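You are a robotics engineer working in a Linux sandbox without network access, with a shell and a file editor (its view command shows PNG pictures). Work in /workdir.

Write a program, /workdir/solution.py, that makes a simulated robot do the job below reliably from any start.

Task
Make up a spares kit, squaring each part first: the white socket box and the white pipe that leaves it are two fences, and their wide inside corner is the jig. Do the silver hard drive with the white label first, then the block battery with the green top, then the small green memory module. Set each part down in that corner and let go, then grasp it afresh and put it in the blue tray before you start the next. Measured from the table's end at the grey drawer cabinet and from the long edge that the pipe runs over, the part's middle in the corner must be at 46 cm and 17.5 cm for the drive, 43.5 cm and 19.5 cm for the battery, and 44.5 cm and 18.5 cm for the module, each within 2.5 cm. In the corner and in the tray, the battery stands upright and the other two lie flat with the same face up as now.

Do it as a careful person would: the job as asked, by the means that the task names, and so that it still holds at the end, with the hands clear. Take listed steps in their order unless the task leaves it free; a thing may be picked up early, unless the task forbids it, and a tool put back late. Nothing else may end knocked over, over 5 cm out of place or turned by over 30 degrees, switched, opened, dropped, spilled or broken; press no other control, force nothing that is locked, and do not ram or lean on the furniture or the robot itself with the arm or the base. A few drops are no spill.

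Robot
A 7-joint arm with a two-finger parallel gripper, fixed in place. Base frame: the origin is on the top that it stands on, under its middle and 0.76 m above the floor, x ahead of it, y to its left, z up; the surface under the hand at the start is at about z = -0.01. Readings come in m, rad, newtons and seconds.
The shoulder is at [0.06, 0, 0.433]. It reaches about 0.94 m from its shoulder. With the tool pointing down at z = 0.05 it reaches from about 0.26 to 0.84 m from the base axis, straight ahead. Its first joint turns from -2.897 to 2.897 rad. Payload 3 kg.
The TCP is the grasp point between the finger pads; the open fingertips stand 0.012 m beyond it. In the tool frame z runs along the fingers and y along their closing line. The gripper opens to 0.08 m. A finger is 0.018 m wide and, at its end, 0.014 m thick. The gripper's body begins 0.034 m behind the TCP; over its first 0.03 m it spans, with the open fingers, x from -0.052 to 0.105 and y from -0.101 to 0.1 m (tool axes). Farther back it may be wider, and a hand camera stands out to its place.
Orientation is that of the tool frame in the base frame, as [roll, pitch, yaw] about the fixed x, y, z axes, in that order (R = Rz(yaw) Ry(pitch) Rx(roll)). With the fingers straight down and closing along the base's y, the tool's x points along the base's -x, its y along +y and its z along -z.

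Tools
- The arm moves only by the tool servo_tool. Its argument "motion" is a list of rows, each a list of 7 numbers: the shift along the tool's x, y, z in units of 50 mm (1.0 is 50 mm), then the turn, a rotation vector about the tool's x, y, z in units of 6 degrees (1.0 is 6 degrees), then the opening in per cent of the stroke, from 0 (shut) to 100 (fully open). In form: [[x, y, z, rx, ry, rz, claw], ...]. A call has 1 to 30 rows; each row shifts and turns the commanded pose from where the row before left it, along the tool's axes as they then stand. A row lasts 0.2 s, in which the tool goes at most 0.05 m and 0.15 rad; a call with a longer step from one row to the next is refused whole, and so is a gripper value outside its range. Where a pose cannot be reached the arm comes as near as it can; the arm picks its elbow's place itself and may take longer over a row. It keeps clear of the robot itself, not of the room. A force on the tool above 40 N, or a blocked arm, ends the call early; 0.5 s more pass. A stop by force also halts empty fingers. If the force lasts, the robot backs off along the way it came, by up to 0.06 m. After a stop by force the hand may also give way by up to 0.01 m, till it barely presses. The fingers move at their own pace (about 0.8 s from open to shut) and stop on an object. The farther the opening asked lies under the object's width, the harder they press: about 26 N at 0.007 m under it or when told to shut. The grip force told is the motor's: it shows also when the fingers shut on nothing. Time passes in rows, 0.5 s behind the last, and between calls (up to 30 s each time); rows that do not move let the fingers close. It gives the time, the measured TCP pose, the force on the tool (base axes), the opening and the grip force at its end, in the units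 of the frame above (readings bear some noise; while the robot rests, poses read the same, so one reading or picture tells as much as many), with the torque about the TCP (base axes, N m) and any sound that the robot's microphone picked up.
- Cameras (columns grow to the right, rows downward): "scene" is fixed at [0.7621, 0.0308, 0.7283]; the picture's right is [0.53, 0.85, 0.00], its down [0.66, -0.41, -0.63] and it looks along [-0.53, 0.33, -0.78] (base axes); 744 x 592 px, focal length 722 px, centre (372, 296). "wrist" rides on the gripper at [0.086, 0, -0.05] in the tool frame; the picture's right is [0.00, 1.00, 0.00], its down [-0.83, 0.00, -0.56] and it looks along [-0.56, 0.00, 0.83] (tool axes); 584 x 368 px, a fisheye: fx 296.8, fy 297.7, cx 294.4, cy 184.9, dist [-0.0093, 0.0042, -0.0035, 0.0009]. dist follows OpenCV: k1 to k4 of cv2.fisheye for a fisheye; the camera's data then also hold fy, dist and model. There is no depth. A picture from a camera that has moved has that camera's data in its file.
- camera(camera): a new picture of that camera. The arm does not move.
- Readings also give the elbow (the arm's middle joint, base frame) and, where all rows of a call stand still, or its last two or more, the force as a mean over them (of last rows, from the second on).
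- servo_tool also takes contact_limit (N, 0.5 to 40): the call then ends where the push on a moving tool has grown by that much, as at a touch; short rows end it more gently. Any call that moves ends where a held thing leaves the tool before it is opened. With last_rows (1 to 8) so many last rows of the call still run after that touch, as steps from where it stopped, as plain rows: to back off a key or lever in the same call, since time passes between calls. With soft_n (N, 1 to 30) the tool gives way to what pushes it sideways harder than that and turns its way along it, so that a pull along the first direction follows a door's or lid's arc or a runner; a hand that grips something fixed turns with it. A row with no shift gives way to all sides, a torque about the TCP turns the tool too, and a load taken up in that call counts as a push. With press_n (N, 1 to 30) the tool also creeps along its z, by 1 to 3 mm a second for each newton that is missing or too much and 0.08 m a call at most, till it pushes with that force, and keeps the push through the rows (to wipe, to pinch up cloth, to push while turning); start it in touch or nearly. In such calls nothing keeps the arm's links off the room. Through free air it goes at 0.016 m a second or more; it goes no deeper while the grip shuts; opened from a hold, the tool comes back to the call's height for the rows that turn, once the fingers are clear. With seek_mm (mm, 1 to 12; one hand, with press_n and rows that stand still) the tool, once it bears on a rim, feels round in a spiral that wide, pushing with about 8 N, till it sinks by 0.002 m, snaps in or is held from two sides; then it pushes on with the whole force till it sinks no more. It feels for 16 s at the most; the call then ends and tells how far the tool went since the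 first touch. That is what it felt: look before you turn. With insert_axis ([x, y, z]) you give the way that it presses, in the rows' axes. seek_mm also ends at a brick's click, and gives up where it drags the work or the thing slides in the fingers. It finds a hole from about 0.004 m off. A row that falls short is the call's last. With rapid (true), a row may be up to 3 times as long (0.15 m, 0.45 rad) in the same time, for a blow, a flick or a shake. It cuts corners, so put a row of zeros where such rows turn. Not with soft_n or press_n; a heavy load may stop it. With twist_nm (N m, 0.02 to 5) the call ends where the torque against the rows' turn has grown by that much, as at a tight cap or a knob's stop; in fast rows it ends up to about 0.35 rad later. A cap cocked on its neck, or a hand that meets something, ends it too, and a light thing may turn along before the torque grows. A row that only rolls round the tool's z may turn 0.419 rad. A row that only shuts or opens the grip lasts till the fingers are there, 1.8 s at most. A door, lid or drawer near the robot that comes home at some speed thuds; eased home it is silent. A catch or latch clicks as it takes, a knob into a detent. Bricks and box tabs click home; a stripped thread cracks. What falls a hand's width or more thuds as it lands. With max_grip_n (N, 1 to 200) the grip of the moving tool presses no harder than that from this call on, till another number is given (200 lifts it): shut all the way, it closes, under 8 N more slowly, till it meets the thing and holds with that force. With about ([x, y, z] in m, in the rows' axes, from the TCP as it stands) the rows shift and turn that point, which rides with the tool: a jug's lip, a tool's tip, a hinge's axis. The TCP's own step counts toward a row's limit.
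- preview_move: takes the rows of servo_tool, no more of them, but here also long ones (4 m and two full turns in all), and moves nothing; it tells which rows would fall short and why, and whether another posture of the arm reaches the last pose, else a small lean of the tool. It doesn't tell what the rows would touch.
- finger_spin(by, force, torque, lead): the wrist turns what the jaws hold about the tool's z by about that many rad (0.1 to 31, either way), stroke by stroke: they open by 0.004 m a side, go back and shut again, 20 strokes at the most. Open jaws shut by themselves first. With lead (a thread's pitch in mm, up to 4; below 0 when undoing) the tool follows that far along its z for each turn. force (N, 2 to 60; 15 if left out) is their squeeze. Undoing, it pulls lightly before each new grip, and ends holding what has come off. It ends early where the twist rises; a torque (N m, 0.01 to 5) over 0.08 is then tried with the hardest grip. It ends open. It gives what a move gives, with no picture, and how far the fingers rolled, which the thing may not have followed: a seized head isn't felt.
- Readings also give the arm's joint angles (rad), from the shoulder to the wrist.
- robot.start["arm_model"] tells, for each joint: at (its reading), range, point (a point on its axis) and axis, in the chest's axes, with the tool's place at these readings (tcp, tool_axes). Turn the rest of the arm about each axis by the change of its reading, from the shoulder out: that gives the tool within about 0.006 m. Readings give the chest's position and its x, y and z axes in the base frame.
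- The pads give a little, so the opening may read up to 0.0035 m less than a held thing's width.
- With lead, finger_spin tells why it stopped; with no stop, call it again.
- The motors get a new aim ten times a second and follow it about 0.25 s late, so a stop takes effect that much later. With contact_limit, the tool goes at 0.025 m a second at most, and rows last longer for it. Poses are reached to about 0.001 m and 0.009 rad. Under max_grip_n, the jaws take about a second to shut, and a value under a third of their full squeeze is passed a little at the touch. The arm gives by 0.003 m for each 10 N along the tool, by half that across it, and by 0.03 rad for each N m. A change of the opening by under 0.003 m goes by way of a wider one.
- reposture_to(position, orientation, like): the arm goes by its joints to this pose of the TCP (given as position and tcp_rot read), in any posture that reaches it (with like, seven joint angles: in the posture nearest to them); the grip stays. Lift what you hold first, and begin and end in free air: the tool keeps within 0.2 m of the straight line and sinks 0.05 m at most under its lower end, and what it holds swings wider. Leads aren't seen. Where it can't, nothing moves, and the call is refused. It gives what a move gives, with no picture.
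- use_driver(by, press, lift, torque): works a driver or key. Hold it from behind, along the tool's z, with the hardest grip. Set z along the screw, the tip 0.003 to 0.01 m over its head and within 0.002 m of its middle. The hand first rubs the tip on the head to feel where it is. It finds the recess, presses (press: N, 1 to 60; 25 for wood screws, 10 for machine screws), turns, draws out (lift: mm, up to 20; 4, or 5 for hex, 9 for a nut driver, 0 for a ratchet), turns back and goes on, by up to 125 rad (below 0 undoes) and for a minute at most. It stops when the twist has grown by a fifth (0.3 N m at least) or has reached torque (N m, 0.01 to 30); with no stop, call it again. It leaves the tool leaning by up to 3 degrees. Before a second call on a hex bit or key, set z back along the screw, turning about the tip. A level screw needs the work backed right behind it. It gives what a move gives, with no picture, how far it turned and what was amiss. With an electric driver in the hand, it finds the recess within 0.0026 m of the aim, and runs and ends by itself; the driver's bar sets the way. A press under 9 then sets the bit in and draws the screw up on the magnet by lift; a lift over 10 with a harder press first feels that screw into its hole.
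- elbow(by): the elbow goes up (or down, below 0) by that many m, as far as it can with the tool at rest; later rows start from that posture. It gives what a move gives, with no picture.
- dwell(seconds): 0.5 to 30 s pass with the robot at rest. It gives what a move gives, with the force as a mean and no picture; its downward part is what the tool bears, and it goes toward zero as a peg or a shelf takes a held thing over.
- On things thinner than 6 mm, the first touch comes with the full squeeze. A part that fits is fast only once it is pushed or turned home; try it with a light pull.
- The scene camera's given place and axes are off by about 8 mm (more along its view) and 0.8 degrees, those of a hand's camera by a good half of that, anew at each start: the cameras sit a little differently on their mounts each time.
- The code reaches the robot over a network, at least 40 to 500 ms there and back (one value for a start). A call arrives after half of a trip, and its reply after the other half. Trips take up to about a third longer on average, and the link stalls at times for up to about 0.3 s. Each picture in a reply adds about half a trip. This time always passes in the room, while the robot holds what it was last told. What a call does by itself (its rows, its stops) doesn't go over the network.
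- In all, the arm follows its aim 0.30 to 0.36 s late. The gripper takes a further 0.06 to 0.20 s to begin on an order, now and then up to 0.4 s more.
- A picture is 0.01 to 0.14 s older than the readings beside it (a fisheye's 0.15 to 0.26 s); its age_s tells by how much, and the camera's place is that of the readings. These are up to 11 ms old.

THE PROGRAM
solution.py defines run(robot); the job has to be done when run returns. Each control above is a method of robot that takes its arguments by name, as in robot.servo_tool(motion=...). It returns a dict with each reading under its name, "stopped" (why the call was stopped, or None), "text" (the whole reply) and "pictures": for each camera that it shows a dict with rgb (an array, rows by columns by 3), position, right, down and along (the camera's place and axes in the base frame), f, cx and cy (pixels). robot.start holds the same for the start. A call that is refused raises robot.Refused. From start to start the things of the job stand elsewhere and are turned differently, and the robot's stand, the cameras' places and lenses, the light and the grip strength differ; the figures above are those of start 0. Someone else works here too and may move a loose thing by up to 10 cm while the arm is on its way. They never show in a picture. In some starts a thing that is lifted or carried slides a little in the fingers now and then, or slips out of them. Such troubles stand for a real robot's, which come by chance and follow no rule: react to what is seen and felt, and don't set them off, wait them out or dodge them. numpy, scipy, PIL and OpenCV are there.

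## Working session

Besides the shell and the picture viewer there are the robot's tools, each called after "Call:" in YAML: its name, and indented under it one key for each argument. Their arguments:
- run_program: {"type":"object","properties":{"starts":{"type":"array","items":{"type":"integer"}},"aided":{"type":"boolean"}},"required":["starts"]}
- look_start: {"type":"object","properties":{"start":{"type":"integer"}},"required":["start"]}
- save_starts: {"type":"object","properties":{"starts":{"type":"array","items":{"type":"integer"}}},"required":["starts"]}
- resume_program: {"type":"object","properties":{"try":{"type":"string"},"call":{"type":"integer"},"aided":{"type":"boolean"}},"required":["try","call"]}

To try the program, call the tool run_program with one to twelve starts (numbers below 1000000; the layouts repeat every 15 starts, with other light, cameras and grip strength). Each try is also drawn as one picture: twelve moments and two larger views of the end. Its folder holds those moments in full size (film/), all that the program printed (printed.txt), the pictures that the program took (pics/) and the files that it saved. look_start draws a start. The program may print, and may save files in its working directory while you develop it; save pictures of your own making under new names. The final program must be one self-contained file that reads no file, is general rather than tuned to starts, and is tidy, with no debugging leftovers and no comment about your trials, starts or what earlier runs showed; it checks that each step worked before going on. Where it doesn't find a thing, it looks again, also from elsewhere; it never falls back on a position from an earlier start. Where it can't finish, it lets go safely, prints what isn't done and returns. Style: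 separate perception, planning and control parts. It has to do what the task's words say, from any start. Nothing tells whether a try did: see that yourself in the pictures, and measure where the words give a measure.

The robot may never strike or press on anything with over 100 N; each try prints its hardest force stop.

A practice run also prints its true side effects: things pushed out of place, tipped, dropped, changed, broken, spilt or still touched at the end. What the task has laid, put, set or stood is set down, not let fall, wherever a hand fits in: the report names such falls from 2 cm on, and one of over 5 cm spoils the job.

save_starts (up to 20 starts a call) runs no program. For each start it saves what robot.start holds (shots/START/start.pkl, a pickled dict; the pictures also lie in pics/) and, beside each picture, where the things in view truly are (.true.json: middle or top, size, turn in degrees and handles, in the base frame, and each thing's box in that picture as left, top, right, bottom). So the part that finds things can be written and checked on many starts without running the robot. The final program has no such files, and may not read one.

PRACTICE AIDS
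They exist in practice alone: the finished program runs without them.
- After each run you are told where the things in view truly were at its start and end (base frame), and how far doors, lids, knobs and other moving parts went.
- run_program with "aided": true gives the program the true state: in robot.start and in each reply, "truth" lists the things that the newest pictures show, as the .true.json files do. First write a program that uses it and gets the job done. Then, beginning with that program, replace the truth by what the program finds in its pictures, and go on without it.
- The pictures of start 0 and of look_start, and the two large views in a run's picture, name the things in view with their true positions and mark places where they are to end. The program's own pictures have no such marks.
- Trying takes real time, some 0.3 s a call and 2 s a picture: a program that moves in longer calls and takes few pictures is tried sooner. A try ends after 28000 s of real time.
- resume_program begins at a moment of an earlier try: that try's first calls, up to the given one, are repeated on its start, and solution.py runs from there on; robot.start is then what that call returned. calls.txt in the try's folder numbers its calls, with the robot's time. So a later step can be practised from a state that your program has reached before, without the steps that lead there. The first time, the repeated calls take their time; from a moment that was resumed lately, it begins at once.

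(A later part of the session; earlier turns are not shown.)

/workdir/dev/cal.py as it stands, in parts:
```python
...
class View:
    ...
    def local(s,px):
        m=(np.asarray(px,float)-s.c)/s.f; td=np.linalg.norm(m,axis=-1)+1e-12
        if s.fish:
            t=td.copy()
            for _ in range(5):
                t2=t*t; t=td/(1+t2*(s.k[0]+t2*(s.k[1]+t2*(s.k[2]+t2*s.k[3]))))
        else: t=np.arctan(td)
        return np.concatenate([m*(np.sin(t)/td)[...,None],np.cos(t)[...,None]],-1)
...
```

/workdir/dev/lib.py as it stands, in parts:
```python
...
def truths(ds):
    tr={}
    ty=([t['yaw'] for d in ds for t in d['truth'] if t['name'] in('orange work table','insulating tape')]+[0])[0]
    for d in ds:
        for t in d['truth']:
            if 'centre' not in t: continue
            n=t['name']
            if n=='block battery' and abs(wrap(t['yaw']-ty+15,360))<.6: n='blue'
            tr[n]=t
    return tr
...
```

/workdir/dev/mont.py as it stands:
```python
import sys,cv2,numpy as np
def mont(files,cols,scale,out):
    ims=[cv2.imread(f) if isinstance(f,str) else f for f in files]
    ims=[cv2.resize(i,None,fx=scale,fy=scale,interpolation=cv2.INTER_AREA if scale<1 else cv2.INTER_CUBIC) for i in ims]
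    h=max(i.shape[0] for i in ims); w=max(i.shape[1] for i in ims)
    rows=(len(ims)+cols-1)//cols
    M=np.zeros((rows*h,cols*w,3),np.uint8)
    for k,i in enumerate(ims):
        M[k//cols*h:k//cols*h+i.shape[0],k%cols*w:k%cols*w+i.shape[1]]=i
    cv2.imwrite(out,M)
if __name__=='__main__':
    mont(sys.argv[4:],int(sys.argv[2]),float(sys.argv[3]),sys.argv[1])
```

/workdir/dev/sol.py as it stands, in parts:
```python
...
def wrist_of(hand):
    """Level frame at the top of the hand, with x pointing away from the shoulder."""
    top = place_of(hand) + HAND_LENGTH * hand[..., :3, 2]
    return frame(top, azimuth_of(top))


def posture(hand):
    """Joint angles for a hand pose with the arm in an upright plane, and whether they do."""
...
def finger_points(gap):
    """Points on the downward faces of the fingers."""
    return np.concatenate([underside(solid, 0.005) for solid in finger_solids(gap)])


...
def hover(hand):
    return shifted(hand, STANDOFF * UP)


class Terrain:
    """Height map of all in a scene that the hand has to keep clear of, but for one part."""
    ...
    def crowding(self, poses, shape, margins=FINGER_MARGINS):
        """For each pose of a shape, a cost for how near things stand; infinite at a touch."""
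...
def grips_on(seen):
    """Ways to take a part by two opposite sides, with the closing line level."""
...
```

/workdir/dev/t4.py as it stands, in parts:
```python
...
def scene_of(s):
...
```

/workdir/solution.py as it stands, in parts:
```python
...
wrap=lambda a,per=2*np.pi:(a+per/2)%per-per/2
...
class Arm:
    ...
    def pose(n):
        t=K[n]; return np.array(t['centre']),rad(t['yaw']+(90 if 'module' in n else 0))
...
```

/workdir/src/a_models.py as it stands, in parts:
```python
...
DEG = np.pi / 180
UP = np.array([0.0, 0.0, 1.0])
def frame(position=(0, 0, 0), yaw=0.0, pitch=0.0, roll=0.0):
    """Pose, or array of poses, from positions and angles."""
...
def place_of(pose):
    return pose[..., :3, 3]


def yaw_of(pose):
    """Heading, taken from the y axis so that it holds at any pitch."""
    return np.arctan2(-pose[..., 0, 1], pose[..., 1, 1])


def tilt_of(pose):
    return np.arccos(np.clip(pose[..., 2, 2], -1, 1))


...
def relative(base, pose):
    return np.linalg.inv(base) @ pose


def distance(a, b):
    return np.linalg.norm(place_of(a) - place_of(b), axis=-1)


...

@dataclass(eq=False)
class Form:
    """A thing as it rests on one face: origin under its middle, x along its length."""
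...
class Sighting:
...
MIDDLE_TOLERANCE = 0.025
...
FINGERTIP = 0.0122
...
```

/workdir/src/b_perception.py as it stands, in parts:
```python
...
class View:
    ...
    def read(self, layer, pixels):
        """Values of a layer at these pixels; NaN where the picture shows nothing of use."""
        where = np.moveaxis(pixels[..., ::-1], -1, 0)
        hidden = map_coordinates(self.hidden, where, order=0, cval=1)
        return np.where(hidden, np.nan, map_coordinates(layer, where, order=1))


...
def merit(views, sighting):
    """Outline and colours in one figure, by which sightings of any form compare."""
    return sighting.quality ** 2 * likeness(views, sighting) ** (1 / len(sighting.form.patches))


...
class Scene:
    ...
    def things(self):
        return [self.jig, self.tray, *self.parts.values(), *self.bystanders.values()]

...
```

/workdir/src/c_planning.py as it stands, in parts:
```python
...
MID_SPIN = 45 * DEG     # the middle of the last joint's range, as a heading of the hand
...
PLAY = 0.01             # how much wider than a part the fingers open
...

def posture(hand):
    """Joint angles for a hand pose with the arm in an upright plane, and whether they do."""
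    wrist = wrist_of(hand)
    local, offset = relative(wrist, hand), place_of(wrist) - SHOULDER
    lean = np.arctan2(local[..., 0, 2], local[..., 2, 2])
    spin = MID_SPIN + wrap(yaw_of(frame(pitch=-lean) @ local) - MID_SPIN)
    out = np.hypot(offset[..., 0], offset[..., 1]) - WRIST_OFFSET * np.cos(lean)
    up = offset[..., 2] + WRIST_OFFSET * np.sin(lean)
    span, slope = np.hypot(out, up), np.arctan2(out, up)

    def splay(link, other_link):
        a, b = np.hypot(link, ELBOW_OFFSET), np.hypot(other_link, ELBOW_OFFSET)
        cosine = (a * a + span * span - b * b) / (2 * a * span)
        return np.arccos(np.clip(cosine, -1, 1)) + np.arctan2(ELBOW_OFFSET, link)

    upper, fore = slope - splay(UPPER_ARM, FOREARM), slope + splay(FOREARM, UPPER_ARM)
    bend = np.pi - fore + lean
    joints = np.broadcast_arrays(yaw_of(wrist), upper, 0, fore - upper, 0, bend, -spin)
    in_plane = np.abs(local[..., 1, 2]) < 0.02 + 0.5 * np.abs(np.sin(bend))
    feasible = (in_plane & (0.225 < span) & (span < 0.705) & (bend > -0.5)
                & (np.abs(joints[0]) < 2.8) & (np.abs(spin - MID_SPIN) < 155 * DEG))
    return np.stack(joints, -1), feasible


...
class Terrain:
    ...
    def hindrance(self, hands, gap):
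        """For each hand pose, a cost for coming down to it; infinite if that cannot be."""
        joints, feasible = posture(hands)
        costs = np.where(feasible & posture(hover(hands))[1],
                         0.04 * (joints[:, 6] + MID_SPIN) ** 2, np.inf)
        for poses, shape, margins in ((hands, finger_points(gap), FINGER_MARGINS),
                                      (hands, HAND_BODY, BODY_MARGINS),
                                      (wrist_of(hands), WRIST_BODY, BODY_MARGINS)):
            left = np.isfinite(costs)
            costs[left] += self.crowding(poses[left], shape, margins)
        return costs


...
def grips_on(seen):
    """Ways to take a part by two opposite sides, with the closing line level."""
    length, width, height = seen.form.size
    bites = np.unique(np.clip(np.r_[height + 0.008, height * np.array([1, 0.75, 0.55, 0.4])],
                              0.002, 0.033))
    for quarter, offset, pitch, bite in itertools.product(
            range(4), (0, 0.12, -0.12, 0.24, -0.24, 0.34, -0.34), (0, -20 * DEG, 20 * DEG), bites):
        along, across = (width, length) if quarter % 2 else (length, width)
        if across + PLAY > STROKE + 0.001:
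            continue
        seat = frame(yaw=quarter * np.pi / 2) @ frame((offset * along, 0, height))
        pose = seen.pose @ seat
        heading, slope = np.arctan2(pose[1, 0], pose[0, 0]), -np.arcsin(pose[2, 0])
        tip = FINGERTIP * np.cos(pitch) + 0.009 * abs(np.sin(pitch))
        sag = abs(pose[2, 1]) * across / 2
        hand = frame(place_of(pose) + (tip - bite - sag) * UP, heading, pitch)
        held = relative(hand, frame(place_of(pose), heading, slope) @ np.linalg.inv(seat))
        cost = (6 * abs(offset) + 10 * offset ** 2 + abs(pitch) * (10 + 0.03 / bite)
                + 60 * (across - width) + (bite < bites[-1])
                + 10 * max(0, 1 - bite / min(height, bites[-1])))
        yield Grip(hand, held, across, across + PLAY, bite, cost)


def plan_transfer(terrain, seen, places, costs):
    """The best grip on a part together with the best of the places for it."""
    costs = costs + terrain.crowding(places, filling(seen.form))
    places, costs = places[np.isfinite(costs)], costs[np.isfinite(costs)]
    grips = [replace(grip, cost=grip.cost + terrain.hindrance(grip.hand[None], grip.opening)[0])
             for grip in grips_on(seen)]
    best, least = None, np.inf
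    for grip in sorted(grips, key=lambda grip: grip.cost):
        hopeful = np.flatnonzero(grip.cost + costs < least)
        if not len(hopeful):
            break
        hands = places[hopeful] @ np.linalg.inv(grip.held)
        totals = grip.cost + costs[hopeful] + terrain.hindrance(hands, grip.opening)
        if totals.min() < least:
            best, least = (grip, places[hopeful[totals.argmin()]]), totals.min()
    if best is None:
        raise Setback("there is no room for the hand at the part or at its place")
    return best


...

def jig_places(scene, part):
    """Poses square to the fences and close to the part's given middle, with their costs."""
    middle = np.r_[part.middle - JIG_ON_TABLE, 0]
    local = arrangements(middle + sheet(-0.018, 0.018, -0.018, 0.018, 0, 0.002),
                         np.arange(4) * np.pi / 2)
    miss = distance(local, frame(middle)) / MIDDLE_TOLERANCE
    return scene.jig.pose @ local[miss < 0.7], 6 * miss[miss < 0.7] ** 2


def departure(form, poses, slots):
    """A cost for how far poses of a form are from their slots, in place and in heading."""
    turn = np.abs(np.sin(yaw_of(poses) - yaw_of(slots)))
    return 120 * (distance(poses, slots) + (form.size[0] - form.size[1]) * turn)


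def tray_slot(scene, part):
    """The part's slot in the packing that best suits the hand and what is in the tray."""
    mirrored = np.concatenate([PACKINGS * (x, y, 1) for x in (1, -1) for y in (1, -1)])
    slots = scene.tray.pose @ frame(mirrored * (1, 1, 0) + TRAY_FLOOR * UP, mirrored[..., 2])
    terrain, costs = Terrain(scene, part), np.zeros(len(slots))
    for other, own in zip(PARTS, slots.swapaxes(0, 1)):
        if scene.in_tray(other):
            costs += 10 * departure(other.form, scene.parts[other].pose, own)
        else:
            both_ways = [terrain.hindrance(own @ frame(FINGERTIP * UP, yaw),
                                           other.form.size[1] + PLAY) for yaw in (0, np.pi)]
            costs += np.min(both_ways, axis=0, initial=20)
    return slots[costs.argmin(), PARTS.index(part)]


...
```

```bash
cd /workdir && cat > dev/t5.py <<'EOF'
from t4 import *
for s,k in ((7,1),(9,1),(8,2),(6,2)):
    sc=scene_of(s); part=PARTS[k]; T=Terrain(sc,part); seen=sc.parts[part]
    print(s,place_of(sc.bystanders[BOTTLE].pose),place_of(seen.pose),place_of(relative(wrist_of(seen.pose),sc.bystanders[BOTTLE].pose)),place_of(sc.tray.pose))
    for g in grips_on(seen):
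        if (g.bite>.03 or g.bite<.0025) and abs(g.held[0,3])<.001 and tilt_of(g.hand)<.1:
            h=g.hand[None]; print('  ',round(yaw_of(g.hand)/DEG),round(-posture(h)[0][0,6]/DEG),posture(h)[1],posture(hover(h))[1],T.crowding(h,finger_points(g.opening)),T.crowding(h,HAND_BODY,BODY_MARGINS),T.crowding(wrist_of(h),WRIST_BODY,BODY_MARGINS),place_of(relative(g.hand,sc.bystanders[BOTTLE].pose)),place_of(relative(g.hand,sc.bystanders[OTHER_BATTERY].pose)))
EOF
python dev/t5.py; python dev/mont.py dev/m1.png 3 0.8 shots/7/pics/000_scene.png shots/8/pics/000_scene.png shots/2/pics/000_scene.png runs/005_start2/film/04_76s.png runs/005_start2/film/05_95s.png runs/005_start2/film/06_123s.png
```

```text
7 [ 0.3906  0.0987 -0.01  ] [ 0.366  0.172 -0.01 ] [-0.0145 -0.076  -0.207 ] [ 0.274  0.476 -0.01 ]Traceback (most recent call last):
  File "/workdir/dev/t5.py", line 7, in <module>
    h=g.hand[None]; print('  ',round(yaw_of(g.hand)/DEG),round(-posture(h)[0][0,6]/DEG),posture(h)[1],posture(hover(h))[1],T.crowding(h,finger_points(g.opening)),T.crowding(h,HAND_BODY,BODY_MARGINS),T.crowding(wrist_of(h),WRIST_BODY,BODY_MARGINS),place_of(relative(g.hand,sc.bystanders[BOTTLE].pose)),place_of(relative(g.hand,sc.bystanders[OTHER_BATTERY].pose)))
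                                                                                                                                                                                                                                                                                                                                      ~~~~~~~~~~~~~^^^^^^^^^^^^^^^
KeyError: Form(size=(0.026, 0.017, 0.045), colour='blue', patches=[('blue', array([[-0.0115, -0.007 ,  0.045 ],
       [-0.0109, -0.007 ,  0.045 ],
       [-0.0103, -0.007 ,  0.045 ],
       ...,
       [ 0.0104,  0.007 ,  0.045 ],
       [ 0.0109,  0.007 ,  0.045 ],
       [ 0.0115,  0.007 ,  0.045 ]], shape=(410, 3))), ('not blue', array([[-0.0189, -0.0144,  0.045 ],
       [-0.0177, -0.0144,  0.045 ],
       [-0.0165, -0.0144,  0.045 ],
       [-0.0153, -0.0144,  0.045 ],
       [-0.0142, -0.0144,  0.045 ],
       [-0.013 , -0.0144,  0.045 ],
       [-0.0118, -0.0144,  0.045 ],
       [-0.0106, -0.0144,  0.045 ],
       [-0.0094, -0.0144,  0.045 ],
       [-0.0083, -0.0144,  0.045 ],
       [-0.0071, -0.0144,  0.045 ],
       [-0.0059, -0.0144,  0.045 ],
       [-0.0047, -0.0144,  0.045 ],
       [-0.0035, -0.0144,  0.045 ],
       [-0.0024, -0.0144,  0.045 ],
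       [-0.0012, -0.0144,  0.045 ],
       [ 0.    , -0.0144,  0.045 ],
       [ 0.0012, -0.0144,  0.045 ],
       [ 0.0024, -0.0144,  0.045 ],
       [ 0.0035, -0.0144,  0.045 ],
       [ 0.0047, -0.0144,  0.045 ],
       [ 0.0059, -0.0144,  0.045 ],
       [ 0.0071, -0.0144,  0.045 ],
       [ 0.0083, -0.0144,  0.045 ],
       [ 0.0094, -0.0144,  0.045 ],
       [ 0.0106, -0.0144,  0.045 ],
       [ 0.0118, -0.0144,  0.045 ],
       [ 0.013 , -0.0144,  0.045 ],
       [ 0.0142, -0.0144,  0.045 ],
       [ 0.0153, -0.0144,  0.045 ],
       [ 0.0165, -0.0144,  0.045 ],
       [ 0.0177, -0.0144,  0.045 ],
       [ 0.0189, -0.0144,  0.045 ],
       [-0.0189, -0.0132,  0.045 ],
       [-0.0177, -0.0132,  0.045 ],
       [-0.0165, -0.0132,  0.045 ],
       [-0.0153, -0.0132,  0.045 ],
       [-0.0142, -0.0132,  0.045 ],
       [-0.013 , -0.0132,  0.045 ],
       [-0.0118, -0.0132,  0.045 ],
       [-0.0106, -0.0132,  0.045 ],
       [-0.0094, -0.0132,  0.045 ],
       [-0.0083, -0.0132,  0.045 ],
       [-0.0071, -0.0132,  0.045 ],
       [-0.0059, -0.0132,  0.045 ],
       [-0.0047, -0.0132,  0.045 ],
       [-0.0035, -0.0132,  0.045 ],
       [-0.0024, -0.0132,  0.045 ],
       [-0.0012, -0.0132,  0.045 ],
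       [ 0.    , -0.0132,  0.045 ],
       [ 0.0012, -0.0132,  0.045 ],
       [ 0.0024, -0.0132,  0.045 ],
       [ 0.0035, -0.0132,  0.045 ],
       [ 0.0047, -0.0132,  0.045 ],
       [ 0.0059, -0.0132,  0.045 ],
       [ 0.0071, -0.0132,  0.045 ],
       [ 0.0083, -0.0132,  0.045 ],
       [ 0.0094, -0.0132,  0.045 ],
       [ 0.0106, -0.0132,  0.045 ],
       [ 0.0118, -0.0132,  0.045 ],
       [ 0.013 , -0.0132,  0.045 ],
       [ 0.0142, -0.0132,  0.045 ],
       [ 0.0153, -0.0132,  0.045 ],
       [ 0.0165, -0.0132,  0.045 ],
       [ 0.0177, -0.0132,  0.045 ],
       [ 0.0189, -0.0132,  0.045 ],
       [-0.0189, -0.012 ,  0.045 ],
       [-0.0177, -0.012 ,  0.045 ],
       [-0.0165, -0.012 ,  0.045 ],
       [-0.0153, -0.012 ,  0.045 ],
       [-0.0142, -0.012 ,  0.045 ],
       [-0.013 , -0.012 ,  0.045 ],
       [-0.0118, -0.012 ,  0.045 ],
       [-0.0106, -0.012 ,  0.045 ],
       [-0.0094, -0.012 ,  0.045 ],
       [-0.0083, -0.012 ,  0.045 ],
       [-0.0071, -0.012 ,  0.045 ],
       [-0.0059, -0.012 ,  0.045 ],
       [-0.0047, -0.012 ,  0.045 ],
       [-0.0035, -0.012 ,  0.045 ],
       [-0.0024, -0.012 ,  0.045 ],
       [-0.0012, -0.012 ,  0.045 ],
       [ 0.    , -0.012 ,  0.045 ],
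       [ 0.0012, -0.012 ,  0.045 ],
       [ 0.0024, -0.012 ,  0.045 ],
       [ 0.0035, -0.012 ,  0.045 ],
       [ 0.0047, -0.012 ,  0.045 ],
       [ 0.0059, -0.012 ,  0.045 ],
       [ 0.0071, -0.012 ,  0.045 ],
       [ 0.0083, -0.012 ,  0.045 ],
       [ 0.0094, -0.012 ,  0.045 ],
       [ 0.0106, -0.012 ,  0.045 ],
       [ 0.0118, -0.012 ,  0.045 ],
       [ 0.013 , -0.012 ,  0.045 ],
       [ 0.0142, -0.012 ,  0.045 ],
       [ 0.0153, -0.012 ,  0.045 ],
       [ 0.0165, -0.012 ,  0.045 ],
       [ 0.0177, -0.012 ,  0.045 ],
       [ 0.0189, -0.012 ,  0.045 ],
       [-0.0189, -0.0108,  0.045 ],
       [-0.0177, -0.0108,  0.045 ],
       [-0.0165, -0.0108,  0.045 ],
       [ 0.0165, -0.0108,  0.045 ],
       [ 0.0177, -0.0108,  0.045 ],
       [ 0.0189, -0.0108,  0.045 ],
       [-0.0189, -0.0096,  0.045 ],
       [-0.0177, -0.0096,  0.045 ],
       [-0.0165, -0.0096,  0.045 ],
       [ 0.0165, -0.0096,  0.045 ],
       [ 0.0177, -0.0096,  0.045 ],
       [ 0.0189, -0.0096,  0.045 ],
       [-0.0189, -0.0084,  0.045 ],
       [-0.0177, -0.0084,  0.045 ],
       [-0.0165, -0.0084,  0.045 ],
       [ 0.0165, -0.0084,  0.045 ],
       [ 0.0177, -0.0084,  0.045 ],
       [ 0.0189, -0.0084,  0.045 ],
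       [-0.0189, -0.0072,  0.045 ],
       [-0.0177, -0.0072,  0.045 ],
       [-0.0165, -0.0072,  0.045 ],
       [ 0.0165, -0.0072,  0.045 ],
       [ 0.0177, -0.0072,  0.045 ],
       [ 0.0189, -0.0072,  0.045 ],
       [-0.0189, -0.006 ,  0.045 ],
       [-0.0177, -0.006 ,  0.045 ],
       [-0.0165, -0.006 ,  0.045 ],
       [ 0.0165, -0.006 ,  0.045 ],
       [ 0.0177, -0.006 ,  0.045 ],
       [ 0.0189, -0.006 ,  0.045 ],
       [-0.0189, -0.0048,  0.045 ],
       [-0.0177, -0.0048,  0.045 ],
       [-0.0165, -0.0048,  0.045 ],
       [ 0.0165, -0.0048,  0.045 ],
       [ 0.0177, -0.0048,  0.045 ],
       [ 0.0189, -0.0048,  0.045 ],
       [-0.0189, -0.0036,  0.045 ],
       [-0.0177, -0.0036,  0.045 ],
       [-0.0165, -0.0036,  0.045 ],
       [ 0.0165, -0.0036,  0.045 ],
       [ 0.0177, -0.0036,  0.045 ],
       [ 0.0189, -0.0036,  0.045 ],
       [-0.0189, -0.0024,  0.045 ],
       [-0.0177, -0.0024,  0.045 ],
       [-0.0165, -0.0024,  0.045 ],
       [ 0.0165, -0.0024,  0.045 ],
       [ 0.0177, -0.0024,  0.045 ],
       [ 0.0189, -0.0024,  0.045 ],
       [-0.0189, -0.0012,  0.045 ],
       [-0.0177, -0.0012,  0.045 ],
       [-0.0165, -0.0012,  0.045 ],
       [ 0.0165, -0.0012,  0.045 ],
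       [ 0.0177, -0.0012,  0.045 ],
       [ 0.0189, -0.0012,  0.045 ],
       [-0.0189,  0.    ,  0.045 ],
       [-0.0177,  0.    ,  0.045 ],
       [-0.0165,  0.    ,  0.045 ],
       [ 0.0165,  0.    ,  0.045 ],
       [ 0.0177,  0.    ,  0.045 ],
       [ 0.0189,  0.    ,  0.045 ],
       [-0.0189,  0.0012,  0.045 ],
       [-0.0177,  0.0012,  0.045 ],
       [-0.0165,  0.0012,  0.045 ],
       [ 0.0165,  0.0012,  0.045 ],
       [ 0.0177,  0.0012,  0.045 ],
       [ 0.0189,  0.0012,  0.045 ],
       [-0.0189,  0.0024,  0.045 ],
       [-0.0177,  0.0024,  0.045 ],
       [-0.0165,  0.0024,  0.045 ],
       [ 0.0165,  0.0024,  0.045 ],
       [ 0.0177,  0.0024,  0.045 ],
       [ 0.0189,  0.0024,  0.045 ],
       [-0.0189,  0.0036,  0.045 ],
       [-0.0177,  0.0036,  0.045 ],
       [-0.0165,  0.0036,  0.045 ],
       [ 0.0165,  0.0036,  0.045 ],
       [ 0.0177,  0.0036,  0.045 ],
       [ 0.0189,  0.0036,  0.045 ],
       [-0.0189,  0.0048,  0.045 ],
       [-0.0177,  0.0048,  0.045 ],
       [-0.0165,  0.0048,  0.045 ],
       [ 0.0165,  0.0048,  0.045 ],
       [ 0.0177,  0.0048,  0.045 ],
       [ 0.0189,  0.0048,  0.045 ],
       [-0.0189,  0.006 ,  0.045 ],
       [-0.0177,  0.006 ,  0.045 ],
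       [-0.0165,  0.006 ,  0.045 ],
       [ 0.0165,  0.006 ,  0.045 ],
       [ 0.0177,  0.006 ,  0.045 ],
       [ 0.0189,  0.006 ,  0.045 ],
       [-0.0189,  0.0072,  0.045 ],
       [-0.0177,  0.0072,  0.045 ],
       [-0.0165,  0.0072,  0.045 ],
       [ 0.0165,  0.0072,  0.045 ],
       [ 0.0177,  0.0072,  0.045 ],
       [ 0.0189,  0.0072,  0.045 ],
       [-0.0189,  0.0084,  0.045 ],
       [-0.0177,  0.0084,  0.045 ],
       [-0.0165,  0.0084,  0.045 ],
       [ 0.0165,  0.0084,  0.045 ],
       [ 0.0177,  0.0084,  0.045 ],
       [ 0.0189,  0.0084,  0.045 ],
       [-0.0189,  0.0096,  0.045 ],
       [-0.0177,  0.0096,  0.045 ],
       [-0.0165,  0.0096,  0.045 ],
       [ 0.0165,  0.0096,  0.045 ],
       [ 0.0177,  0.0096,  0.045 ],
       [ 0.0189,  0.0096,  0.045 ],
       [-0.0189,  0.0108,  0.045 ],
       [-0.0177,  0.0108,  0.045 ],
       [-0.0165,  0.0108,  0.045 ],
       [ 0.0165,  0.0108,  0.045 ],
       [ 0.0177,  0.0108,  0.045 ],
       [ 0.0189,  0.0108,  0.045 ],
       [-0.0189,  0.012 ,  0.045 ],
       [-0.0177,  0.012 ,  0.045 ],
       [-0.0165,  0.012 ,  0.045 ],
       [-0.0153,  0.012 ,  0.045 ],
       [-0.0142,  0.012 ,  0.045 ],
       [-0.013 ,  0.012 ,  0.045 ],
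       [-0.0118,  0.012 ,  0.045 ],
       [-0.0106,  0.012 ,  0.045 ],
       [-0.0094,  0.012 ,  0.045 ],
       [-0.0083,  0.012 ,  0.045 ],
       [-0.0071,  0.012 ,  0.045 ],
       [-0.0059,  0.012 ,  0.045 ],
       [-0.0047,  0.012 ,  0.045 ],
       [-0.0035,  0.012 ,  0.045 ],
       [-0.0024,  0.012 ,  0.045 ],
       [-0.0012,  0.012 ,  0.045 ],
       [ 0.    ,  0.012 ,  0.045 ],
       [ 0.0012,  0.012 ,  0.045 ],
       [ 0.0024,  0.012 ,  0.045 ],
       [ 0.0035,  0.012 ,  0.045 ],
       [ 0.0047,  0.012 ,  0.045 ],
       [ 0.0059,  0.012 ,  0.045 ],
       [ 0.0071,  0.012 ,  0.045 ],
       [ 0.0083,  0.012 ,  0.045 ],
       [ 0.0094,  0.012 ,  0.045 ],
       [ 0.0106,  0.012 ,  0.045 ],
       [ 0.0118,  0.012 ,  0.045 ],
       [ 0.013 ,  0.012 ,  0.045 ],
       [ 0.0142,  0.012 ,  0.045 ],
       [ 0.0153,  0.012 ,  0.045 ],
       [ 0.0165,  0.012 ,  0.045 ],
       [ 0.0177,  0.012 ,  0.045 ],
       [ 0.0189,  0.012 ,  0.045 ],
       [-0.0189,  0.0132,  0.045 ],
       [-0.0177,  0.0132,  0.045 ],
       [-0.0165,  0.0132,  0.045 ],
       [-0.0153,  0.0132,  0.045 ],
       [-0.0142,  0.0132,  0.045 ],
       [-0.013 ,  0.0132,  0.045 ],
       [-0.0118,  0.0132,  0.045 ],
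       [-0.0106,  0.0132,  0.045 ],
       [-0.0094,  0.0132,  0.045 ],
       [-0.0083,  0.0132,  0.045 ],
       [-0.0071,  0.0132,  0.045 ],
       [-0.0059,  0.0132,  0.045 ],
       [-0.0047,  0.0132,  0.045 ],
       [-0.0035,  0.0132,  0.045 ],
       [-0.0024,  0.0132,  0.045 ],
       [-0.0012,  0.0132,  0.045 ],
       [ 0.    ,  0.0132,  0.045 ],
       [ 0.0012,  0.0132,  0.045 ],
       [ 0.0024,  0.0132,  0.045 ],
       [ 0.0035,  0.0132,  0.045 ],
       [ 0.0047,  0.0132,  0.045 ],
       [ 0.0059,  0.0132,  0.045 ],
       [ 0.0071,  0.0132,  0.045 ],
       [ 0.0083,  0.0132,  0.045 ],
       [ 0.0094,  0.0132,  0.045 ],
       [ 0.0106,  0.0132,  0.045 ],
       [ 0.0118,  0.0132,  0.045 ],
       [ 0.013 ,  0.0132,  0.045 ],
       [ 0.0142,  0.0132,  0.045 ],
       [ 0.0153,  0.0132,  0.045 ],
       [ 0.0165,  0.0132,  0.045 ],
       [ 0.0177,  0.0132,  0.045 ],
       [ 0.0189,  0.0132,  0.045 ],
       [-0.0189,  0.0144,  0.045 ],
       [-0.0177,  0.0144,  0.045 ],
       [-0.0165,  0.0144,  0.045 ],
       [-0.0153,  0.0144,  0.045 ],
       [-0.0142,  0.0144,  0.045 ],
       [-0.013 ,  0.0144,  0.045 ],
       [-0.0118,  0.0144,  0.045 ],
       [-0.0106,  0.0144,  0.045 ],
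       [-0.0094,  0.0144,  0.045 ],
       [-0.0083,  0.0144,  0.045 ],
       [-0.0071,  0.0144,  0.045 ],
       [-0.0059,  0.0144,  0.045 ],
       [-0.0047,  0.0144,  0.045 ],
       [-0.0035,  0.0144,  0.045 ],
       [-0.0024,  0.0144,  0.045 ],
       [-0.0012,  0.0144,  0.045 ],
       [ 0.    ,  0.0144,  0.045 ],
       [ 0.0012,  0.0144,  0.045 ],
       [ 0.0024,  0.0144,  0.045 ],
       [ 0.0035,  0.0144,  0.045 ],
       [ 0.0047,  0.0144,  0.045 ],
       [ 0.0059,  0.0144,  0.045 ],
       [ 0.0071,  0.0144,  0.045 ],
       [ 0.0083,  0.0144,  0.045 ],
       [ 0.0094,  0.0144,  0.045 ],
       [ 0.0106,  0.0144,  0.045 ],
       [ 0.0118,  0.0144,  0.045 ],
       [ 0.013 ,  0.0144,  0.045 ],
       [ 0.0142,  0.0144,  0.045 ],
       [ 0.0153,  0.0144,  0.045 ],
       [ 0.0165,  0.0144,  0.045 ],
       [ 0.0177,  0.0144,  0.045 ],
       [ 0.0189,  0.0144,  0.045 ]])), ('pale', array([[-0.008 , -0.0015,  0.048 ],
       [-0.0079, -0.0015,  0.048 ],
       [-0.0077, -0.0015,  0.048 ],
       ...,
       [ 0.0077,  0.0015,  0.048 ],
       [ 0.0079,  0.0015,  0.048 ],
       [ 0.008 ,  0.0015,  0.048 ]], shape=(1250, 3)))], solids=[array([[-0.013 , -0.0065,  0.    ],
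       [-0.013 , -0.0065,  0.045 ],
       [-0.013 ,  0.0065,  0.    ],
       [-0.013 ,  0.0065,  0.045 ],
       [ 0.013 , -0.0065,  0.    ],
       [ 0.013 , -0.0065,  0.045 ],
       [ 0.013 ,  0.0065,  0.    ],
       [ 0.013 ,  0.0065,  0.045 ],
       [-0.0127, -0.0075,  0.    ],
       [-0.0127, -0.0075,  0.045 ],
       [-0.0127,  0.0075,  0.    ],
       [-0.0127,  0.0075,  0.045 ],
       [ 0.0127, -0.0075,  0.    ],
       [ 0.0127, -0.0075,  0.045 ],
       [ 0.0127,  0.0075,  0.    ],
       [ 0.0127,  0.0075,  0.045 ],
       [-0.012 , -0.0082,  0.    ],
       [-0.012 , -0.0082,  0.045 ],
       [-0.012 ,  0.0082,  0.    ],
       [-0.012 ,  0.0082,  0.045 ],
       [ 0.012 , -0.0082,  0.    ],
       [ 0.012 , -0.0082,  0.045 ],
       [ 0.012 ,  0.0082,  0.    ],
       [ 0.012 ,  0.0082,  0.045 ],
       [-0.011 , -0.0085,  0.    ],
       [-0.011 , -0.0085,  0.045 ],
       [-0.011 ,  0.0085,  0.    ],
       [-0.011 ,  0.0085,  0.045 ],
       [ 0.011 , -0.0085,  0.    ],
       [ 0.011 , -0.0085,  0.045 ],
       [ 0.011 ,  0.0085,  0.    ],
       [ 0.011 ,  0.0085,  0.045 ]])], bulk=[array([[-0.013 , -0.0065,  0.    ],
       [-0.013 , -0.0065,  0.045 ],
       [-0.013 ,  0.0065,  0.    ],
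       [-0.013 ,  0.0065,  0.045 ],
       [ 0.013 , -0.0065,  0.    ],
       [ 0.013 , -0.0065,  0.045 ],
       [ 0.013 ,  0.0065,  0.    ],
       [ 0.013 ,  0.0065,  0.045 ],
       [-0.0127, -0.0075,  0.    ],
       [-0.0127, -0.0075,  0.045 ],
       [-0.0127,  0.0075,  0.    ],
       [-0.0127,  0.0075,  0.045 ],
       [ 0.0127, -0.0075,  0.    ],
       [ 0.0127, -0.0075,  0.045 ],
       [ 0.0127,  0.0075,  0.    ],
       [ 0.0127,  0.0075,  0.045 ],
       [-0.012 , -0.0082,  0.    ],
       [-0.012 , -0.0082,  0.045 ],
       [-0.012 ,  0.0082,  0.    ],
       [-0.012 ,  0.0082,  0.045 ],
       [ 0.012 , -0.0082,  0.    ],
       [ 0.012 , -0.0082,  0.045 ],
       [ 0.012 ,  0.0082,  0.    ],
       [ 0.012 ,  0.0082,  0.045 ],
       [-0.011 , -0.0085,  0.    ],
       [-0.011 , -0.0085,  0.045 ],
       [-0.011 ,  0.0085,  0.    ],
       [-0.011 ,  0.0085,  0.045 ],
       [ 0.011 , -0.0085,  0.    ],
       [ 0.011 , -0.0085,  0.045 ],
       [ 0.011 ,  0.0085,  0.    ],
       [ 0.011 ,  0.0085,  0.045 ]])])
```

View /workdir/dev/m1.png

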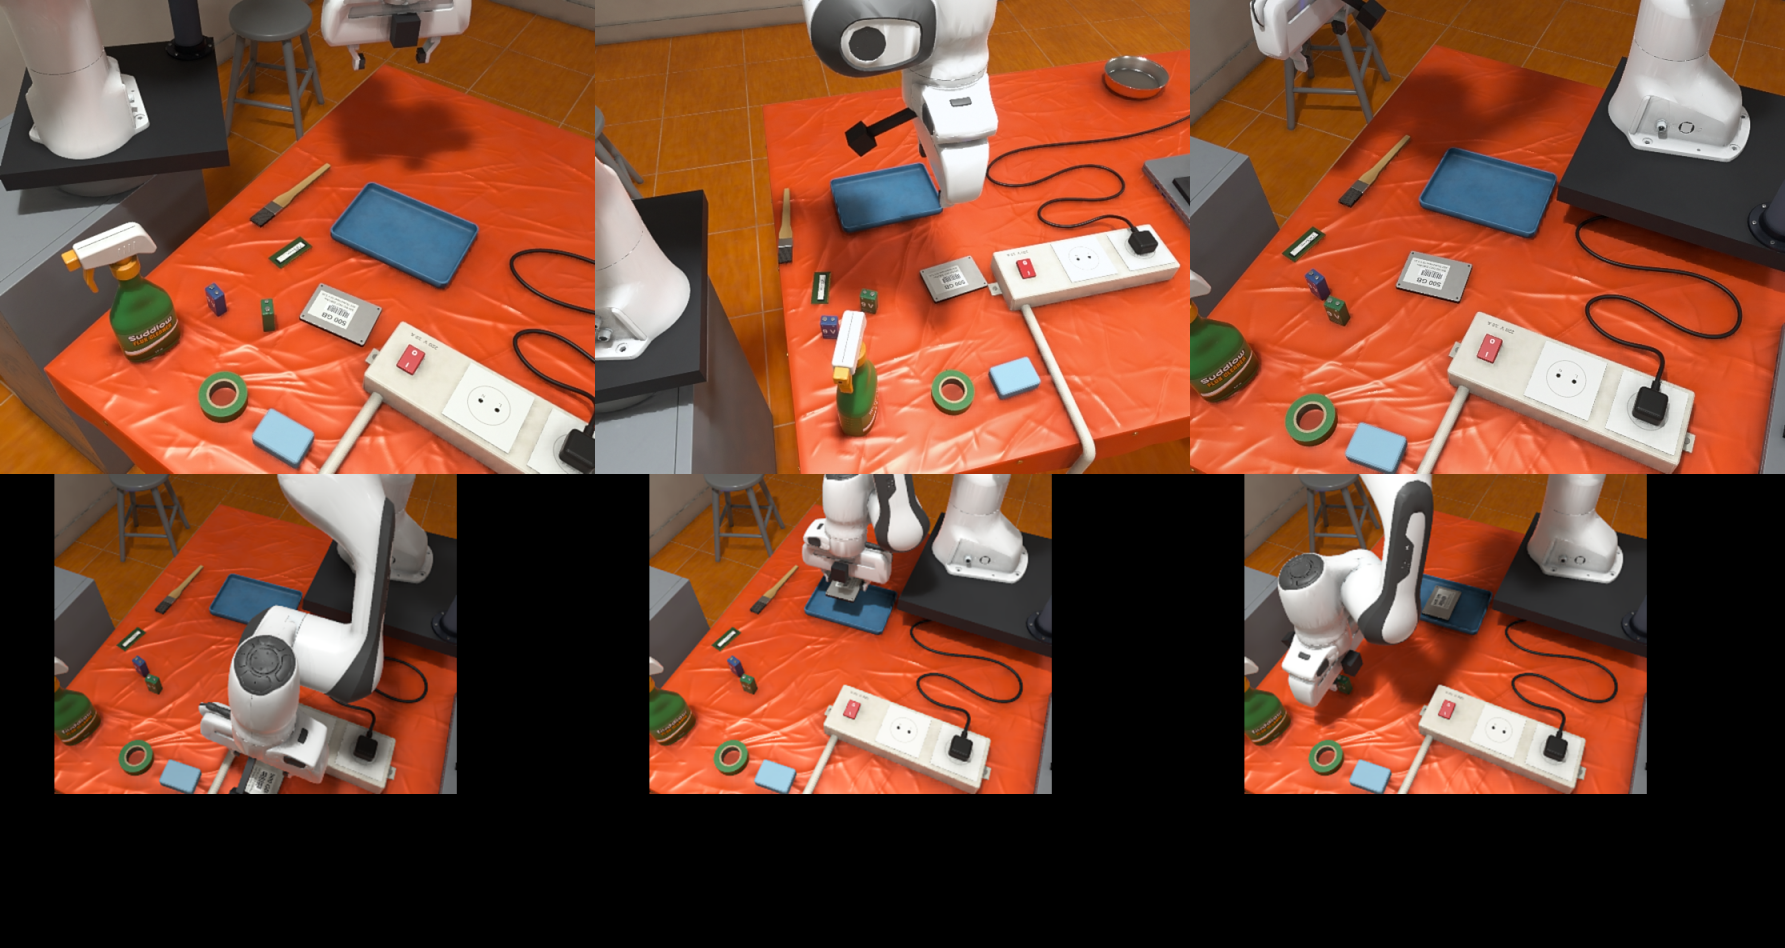

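```bash
cd /workdir && python - <<'EOF'
s=open('src/a_models.py').read()
s=s.replace("@dataclass(eq=False)\nclass Form","@dataclass(eq=False, repr=False)\nclass Form")
open('src/a_models.py','w').write(s)
s=open('src/c_planning.py').read()
s=s.replace('''    in_plane = np.abs(local[..., 1, 2]) < 0.02 + 0.5 * np.abs(np.sin(bend))
    feasible = (in_plane & (0.225 < span)''','''    feasible = ((side_lean(hand) < 21 * DEG) & (0.217 < span)''')
s=s.replace('''def posture(hand):''','''def side_lean(hand):
    """Angle by which the hand leans out of the arm's upright plane."""
    return np.abs(np.arcsin((wrist_of(hand)[..., :3, 1] * hand[..., :3, 2]).sum(-1).clip(-1, 1)))


def posture(hand):''')
s=s.replace("0.04 * (joints[:, 6] + MID_SPIN) ** 2, np.inf)","0.04 * (joints[:, 6] + MID_SPIN) ** 2 + 10 * side_lean(hands), np.inf)")
s=s.replace("(0, -20 * DEG, 20 * DEG), bites):","\n            np.array([0, -8, 8, -20, 20]) * DEG, bites):").replace("-0.34), \n","-0.34),\n")
s=s.replace('''    grips = [replace(grip, cost=grip.cost + terrain.hindrance(grip.hand[None], grip.opening)[0])
             for grip in grips_on(seen)]
    best, least = None, np.inf
    for grip in sorted(grips, key=lambda grip: grip.cost):
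''','''    best, least = None, np.inf
    for grip in rated_grips(terrain, seen):
''')
s=s.replace('''def plan_transfer(''','''def rated_grips(terrain, seen):
    """The grips on a part, the best first, with what stands round it counted in."""
    grips = list(grips_on(seen))
    for width in seen.form.size[:2]:
        alike = [grip for grip in grips if grip.width == width]
        hands = np.reshape([grip.hand for grip in alike], (-1, 4, 4))
        for grip, cost in zip(alike, terrain.hindrance(hands, width + PLAY) if alike else ()):
            grip.cost += cost
    return sorted(grips, key=lambda grip: grip.cost)


def plan_transfer(''')
s=s.replace('''    for width in seen.form.size[:2]:
        alike = [grip for grip in grips if grip.width == width]
        hands = np.reshape([grip.hand for grip in alike], (-1, 4, 4))
        for grip, cost in zip(alike, terrain.hindrance(hands, width + PLAY) if alike else ()):
''','''    for opening in {grip.opening for grip in grips}:
        alike = [grip for grip in grips if grip.opening == opening]
        costs = terrain.hindrance(np.array([grip.hand for grip in alike]), opening)
        for grip, cost in zip(alike, costs):
''')
s=s.replace('''            both_ways = [terrain.hindrance(own @ frame(FINGERTIP * UP, yaw),
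                                           other.form.size[1] + PLAY) for yaw in (0, np.pi)]
            costs += np.min(both_ways, axis=0, initial=20)
''','''            costs += [min(rated_grips(terrain, Sighting(other.form, slot))[0].cost, 30)
                      for slot in own]
''')
s=s.replace('''    miss = distance(local, frame(middle)) / MIDDLE_TOLERANCE
    return scene.jig.pose @ local[miss < 0.7], 6 * miss[miss < 0.7] ** 2
''','''    local = local[distance(local, frame(middle)) < 0.7 * MIDDLE_TOLERANCE]
    along_pipe = frame(place_of(local), np.pi / 2)      # then both long sides can be gripped
    return scene.jig.pose @ local, (6 * (distance(local, frame(middle)) / MIDDLE_TOLERANCE) ** 2
                                    + 2 * departure(part.form, local, along_pipe))
''')
i=s.index('def departure'); j=s.index('def tray_slot'); d=s[i:j]; s=s[:i]+s[j:]; s=s.replace('def jig_places',d+'def jig_places')
open('src/c_planning.py','w').write(s)
s=open('dev/lib.py').read()
s=s.replace("ty+15,360))<.6","ty+15,360))<1.1")
open('dev/lib.py','w').write(s)
EOF
python dev/t4.py 0 2 3 6 7 8 9 2>&1 | cut -c1-150 | tail -50
```

```text
layout 0 []
    hard dr jig_ t0.2+1.2 w0.07 b0.007 off0 p0 c2.0 h0.6 at [ 66. -54.] 90 z[23. 56. 56. 56. 56. 56.]
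    hard dr tray t1.0+1.4 w0.07 b0.007 off-0 p0 c1.6 h0.7 at [32.  0.] -90 z[56. 57. 57. 56. 35. 34. 34.]
    battery jig_ t0.1+1.2 w0.017 b0.033 off9 p0 c7.6 h0.3 at [ 39. -26.] 90 z[32. 32. 37. 49. 49. 37.]
    battery tray t0.8+1.3 w0.017 b0.033 off-0 p0 c0.3 h0.3 at [-56. -40.] -90 z[48. 50. 50. 38. 38. 50. 50. 35.]
    memory  jig_ t0.1+1.4 w0.03 b0.002 off0 p0 c1.6 h0.7 at [ 51. -42.] 90 z[13. 13. 13. 13. 30. 30. 30.]
    memory  tray t0.5+1.2 w0.03 b0.002 off16 p0 c3.4 h2.7 at [-48.  20.] -90 z[53. 54. 54. 14. 13. 31. 31. 31.]
layout 2 []
    hard dr jig_ t0.2+1.3 w0.07 b0.007 off0 p0 c1.1 h0.8 at [ 66. -54.] -90 z[16. 23. 56. 56. 56. 56. 56.]
    hard dr tray t1.0+1.7 w0.07 b0.007 off0 p0 c1.8 h0.8 at [32.  0.] 180 z[56. 57. 57. 57. 35. 16. 34. 34. 34.]
    battery jig_ t0.1+1.1 w0.017 b0.033 off0 p0 c0.4 h0.3 at [ 39. -26.] 90 z[32. 32. 32. 49. 49. 49.]
    battery tray t0.8+1.4 w0.017 b0.025 off0 p0 c3.8 h0.1 at [ 60. -48.] 180 z[66. 67. 68. 27. 27. 45. 45. 37.]
    memory  jig_ t0.1+1.4 w0.03 b0.002 off8 p0 c2.6 h0.5 at [ 51. -42.] 90 z[13. 13. 37. 37. 37. 53. 53. 53. 53.]
    memory  tray t0.4+1.3 w0.03 b0.002 off8 p0 c2.4 h1.1 at [-56.  16.] 180 z[53. 54. 54. 14. 13. 13. 31. 31. 31.]
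layout 3 []
    hard dr jig_ t0.2+1.5 w0.07 b0.007 off0 p0 c1.8 h0.9 at [ 66. -54.] 90 z[16. 16. 16. 56. 56. 56. 56.]
    hard dr tray t1.0+1.7 w0.07 b0.007 off0 p0 c1.9 h0.7 at [32.  0.] 90 z[56. 57. 57. 57. 16. 34. 34. 34.]
    battery jig_ t0.1+1.1 w0.017 b0.033 off0 p0 c0.3 h0.3 at [ 39. -26.] 90 z[32. 32. 49. 49. 49.]
    battery tray t0.7+1.1 w0.017 b0.033 off0 p0 c0.3 h0.3 at [-56.  40.] -90 z[48. 50. 38. 32. 32. 50. 50.]
    memory  jig_ t0.1+1.5 w0.03 b0.002 off0 p0 c1.3 h1.0 at [ 51. -42.] 90 z[13. 13. 13. 13. 32. 32. 32. 30.]
    memory  tray t0.5+1.6 w0.03 b0.002 off23 p0 c4.8 h1.4 at [-52. -20.] 90 z[53. 54. 54. 54. 23. 23. 61. 61. 61.]
layout 6 []
    hard dr jig_ t0.2+1.4 w0.07 b0.007 off0 p0 c1.6 h0.6 at [ 66. -54.] 90 z[16. 35. 56. 56. 56. 56.]
    hard dr tray t1.1+1.6 w0.07 b0.007 off-0 p0 c1.6 h0.7 at [32.  0.] -90 z[56. 57. 57. 57. 18. 16. 34. 34. 34.]
    battery jig_ t0.1+1.2 w0.017 b0.033 off0 p0 c0.4 h0.3 at [ 39. -26.] -90 z[32. 32. 38. 49. 49. 49.]
    battery tray t0.8+1.3 w0.017 b0.033 off-0 p0 c0.3 h0.3 at [-56. -40.] 90 z[48. 50. 50. 32. 32. 50. 50. 35.]
    memory  jig_ t0.1+1.3 w0.03 b0.002 off-23 p0 c6.2 h2.2 at [ 51. -42.] 90 z[13. 13. 13. 18. 18. 53. 53. 53.]
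    memory  tray t0.4+1.2 w0.03 b0.002 off23 p0 c4.5 h1.4 at [-52.  20.] -90 z[52. 54. 54. 18. 31. 31. 31.]
layout 7 []
    hard dr jig_ t0.2+1.1 w0.07 b0.007 off-0 p0 c1.0 h0.6 at [ 66. -54.] -90 z[16. 16. 56. 56. 56. 56.]
    hard dr tray t1.0+1.5 w0.07 b0.007 off0 p0 c1.6 h0.7 at [32. -0.] 90 z[59. 60. 57. 57. 18. 34. 34. 34.]
    battery jig_ t0.2+1.3 w0.026 b0.033 off-9 p20 c10.0 h3.7 at [ 43. -26.] -0 z[32. 32. 32. 40. 55. 55. 55.]
    battery tray t0.8+1.3 w0.026 b0.033 off-0 p0 c0.9 h0.7 at [-56. -44.] 180 z[48. 50. 50. 39. 39. 50. 50. 35.]
    memory  jig_ t0.1+1.3 w0.03 b0.002 off0 p0 c1.3 h0.7 at [ 51. -42.] -90 z[13. 13. 13. 13. 30. 30. 30.]
    memory  tray t0.4+1.2 w0.03 b0.002 off16 p0 c3.4 h1.4 at [-52.  20.] 90 z[30. 52. 54. 20. 31. 31. 31.]
layout 8 []
    hard dr jig_ t0.2+1.2 w0.07 b0.007 off0 p0 c1.3 h0.6 at [ 66. -54.] -90 z[26. 26. 56. 56. 56. 56.]
    hard dr tray t1.0+1.5 w0.07 b0.007 off0 p0 c1.6 h0.7 at [-32.   0.] 90 z[56. 57. 57. 56. 35. 34. 34. 34.]
    battery jig_ t0.1+1.2 w0.017 b0.033 off0 p0 c0.4 h0.3 at [ 39. -26.] 90 z[32. 32. 32. 49. 49. 49. 32.]
    battery tray t0.7+1.3 w0.017 b0.033 off0 p0 c0.3 h0.3 at [ 56. -40.] -90 z[71. 72. 72. 33. 32. 50. 50. 35.]
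    memory  jig_ t0.1+1.4 w0.03 b0.002 off2 p8 c5.7 h2.1 at [ 47. -42.] 90 z[13. 13. 13. 13. 15. 30. 30. 30.]
    memory  tray t0.4+1.3 w0.03 b0.002 off23 p0 c4.8 h1.4 at [48. 20.] -90 z[52. 54. 54. 18. 31. 31. 31.]
layout 9 []
    hard dr jig_ t0.2+1.2 w0.07 b0.007 off-12 p0 c3.5 h0.6 at [ 66. -54.] 90 z[68. 68. 68. 59. 59.]
    hard dr tray t1.0+1.3 w0.07 b0.007 off0 p0 c1.6 h0.7 at [-32.   0.] -90 z[56. 57. 57. 56. 56. 34. 34.]
    battery jig_ t0.2+1.2 w0.026 b0.033 off-4 p8 c6.0 h1.7 at [ 43. -22.] 0 z[32. 32. 32. 44. 44. 71. 71. 71.]
    battery tray t0.7+1.2 w0.026 b0.033 off0 p0 c0.9 h0.3 at [ 48. -36.] 180 z[48. 50. 50. 38. 32. 50. 50. 42.]
    memory  jig_ t0.1+1.2 w0.03 b0.002 off-8 p0 c3.9 h0.7 at [ 53. -42.] -90 z[13. 13. 58. 58. 53. 53. 53. 53.]
    memory  tray t0.4+1.2 w0.03 b0.002 off23 p0 c4.5 h1.4 at [52. 20.] 90 z[52. 54. 54. 18. 31. 31. 31.]
```

```bash
cd /workdir && cat > dev/debug.py <<'EOF'


# ---------------- dev logging (not part of the final program) ----------------
import pickle as _pk, traceback as _tb
np.set_printoptions(precision=4, suppress=True, linewidth=200)
_L, _V, _S = [], [], {"t": 0, "truth": []}
_N = {DRIVE: "spare hard drive", MODULE: "spare memory module", TRAY: "blue parts tray", BATTERY: "block battery", OTHER_BATTERY: "block battery", LYING_BATTERIES[0]: "block battery", LYING_BATTERIES[1]: "block battery", BOTTLE: "flux cleaner bottle", JIG: "jig"}
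def _log(*a): _L.append(f"[{_S['t']:.0f} c{_S.get('n',0)}] " + " ".join(map(str, a)))
def _true(s):
    c = [t for t in _S["truth"] if t["name"] == _N[s.form] and "centre" in t]
    return min(c, key=lambda t: np.linalg.norm(t["centre"][:2] - s.pose[:2, 3]), default=None)
def _d(s):
    if s is None: return "None"
    t = _true(s); e = ""
    if t: e = f" err {((s.pose[:2,3]-t['centre'][:2])*1000).round(1)} {wrap(yaw_of(s.pose)/DEG-t['yaw']-90*(s.form is MODULE),180):.0f}d tilt {t['tilt']}"
    return f"{_N[s.form].split()[-1]}{s.form.size[2]*1000:.0f} {place_of(s.pose).round(3)} y{yaw_of(s.pose)/DEG:.0f} t{tilt_of(s.pose)/DEG:.0f} q{s.quality:.2f}{e}"
class _R:
    def __init__(s, r): s.r = r; s.Refused = r.Refused
    def __getattr__(s, n):
        def f(**k):
            _S["n"] = _S.get("n", 0) + 1
            try: d = getattr(s.r, n)(**k)
            except s.Refused as e: _log("REFUSED", n, np.round(k.get("position", 0), 3), np.round(k.get("like", 0), 2), e); raise
            if n == "camera":
                tr = d.get("truth") or []; tr = tr["things"] if isinstance(tr, dict) else tr
                names = {t["name"] for t in tr}; _S["truth"] = tr + [t for t in _S["truth"] if t["name"] not in names or (t["name"] == "block battery" and sum(x["name"] == "block battery" for x in tr) < 2)][:60]
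                a = _S["job"].arm; _V.append(dict(cam=k["camera"], pic=d["pictures"][k["camera"]], truth=tr, pose=a.pose, gap=a.gap, mount=a.mount, t=_S["t"]))
            else:
                _S["t"] = d["time"]
                _log("   .", n, len(k.get("motion", [])), k.get("contact_limit", ""), d["position"], "F", d["wrist_force"], "gap", d["finger_gap"], "q", np.round(d["joint angles"], 2), (d["stopped"] or "")[:60])
                for l in d["text"].split("\n"):
                    if "sound" in l or "heard" in l: _log("SOUND", l)
                if d["stopped"] and "as was asked" not in d["stopped"]: _log("STOP", d["stopped"])
            return d
        return f
def _wrap(owner, name, after):
    g = owner if isinstance(owner, dict) else None; old = g[name] if g else getattr(owner, name)
    def new(*a, **k):
        try: r = old(*a, **k)
        except Setback as e: _log("SETBACK in", name, e); raise
        after(r, *a, **k); return r
    g.__setitem__(name, new) if g else setattr(owner, name, new)
def _scene(r, views, *a):
    _S.setdefault("scenes", []).append(dict(n=len(_V), jig=r.jig.pose, tray=r.tray.pose, clutter=r.clutter.copy(), parts={PARTS.index(p): s.pose for p, s in r.parts.items()}, by={f is BOTTLE: s.pose for f, s in r.bystanders.items()}))
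    _log(f"SCENE pic{len(_V)}", *["\n        " + _d(s) + f" m{merit(views, s):.2f}" for s in r.things()])
def _plan(r, T, seen, *a):
    g, pl = r; _log(f"PLAN w{g.width} b{g.bite:.3f} off{g.held[0,3]*1000:.0f} p{tilt_of(g.hand)/DEG:.0f} c{g.cost:.1f} ->", place_of(pl), f"tilt {tilt_of(pl @ np.linalg.inv(g.held))/DEG:.0f}")
def _fit(r, views, s, *a, **k):
    if len(views) == 1: _log(f"LOOK pic{len(_V)-1}", _d(r), f"m{merit(views, r):.2f} moved {distance(r.pose, s.pose)*1000:.1f}")
def _injig(r, sc, part):
    t = _true(sc.parts[part]); uv = lambda p: (place_of(relative(sc.jig.pose, p))[:2] + JIG_ON_TABLE - part.middle) * 1000
    _log("INJIG", part.name, r, uv(sc.parts[part].pose).round(), t and uv(frame(t["centre"])).round())
_G = globals()
_wrap(_G, "read_scene", _scene); _wrap(_G, "plan_transfer", _plan); _wrap(_G, "fit", _fit); _wrap(Scene, "in_jig", _injig)
_wrap(_G, "plan_route", lambda r, *a: _log("   . route", (r[:, 2, 3] * 1000).round()))
_wrap(_G, "find_astray", lambda r, *a: _log(f"ASTRAY pic{len(_V)}", _d(r)))
_wrap(_G, "calibrate", lambda r, *a: _log("CAL", (place_of(r[0]) * 1000).round(1), (Rotation.from_matrix(r[0][:3, :3]).as_rotvec() * 1000).round(1), r[1][0].pose[2, 3].round(4)))
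_wrap(KitJob, "__init__", lambda r, job, *a: _S.__setitem__("job", job)); _wrap(KitJob, "work", lambda *a: None)
_run = run
def run(robot):
    global MOST_ROUNDS
    MOST_ROUNDS = 10
    try: _run(_R(robot))
    finally:
        open("log.txt", "w").write("\n".join(_L) + "\n"); _pk.dump(dict(views=_V, scenes=_S.get("scenes")), open("views.pkl", "wb"))
EOF
cat src/*.py dev/debug.py > solution.py && python -c "import solution"
df -h /workdir | tail -1
```

```text
/dev/vda        252G  1.8G   80G   3% /
```

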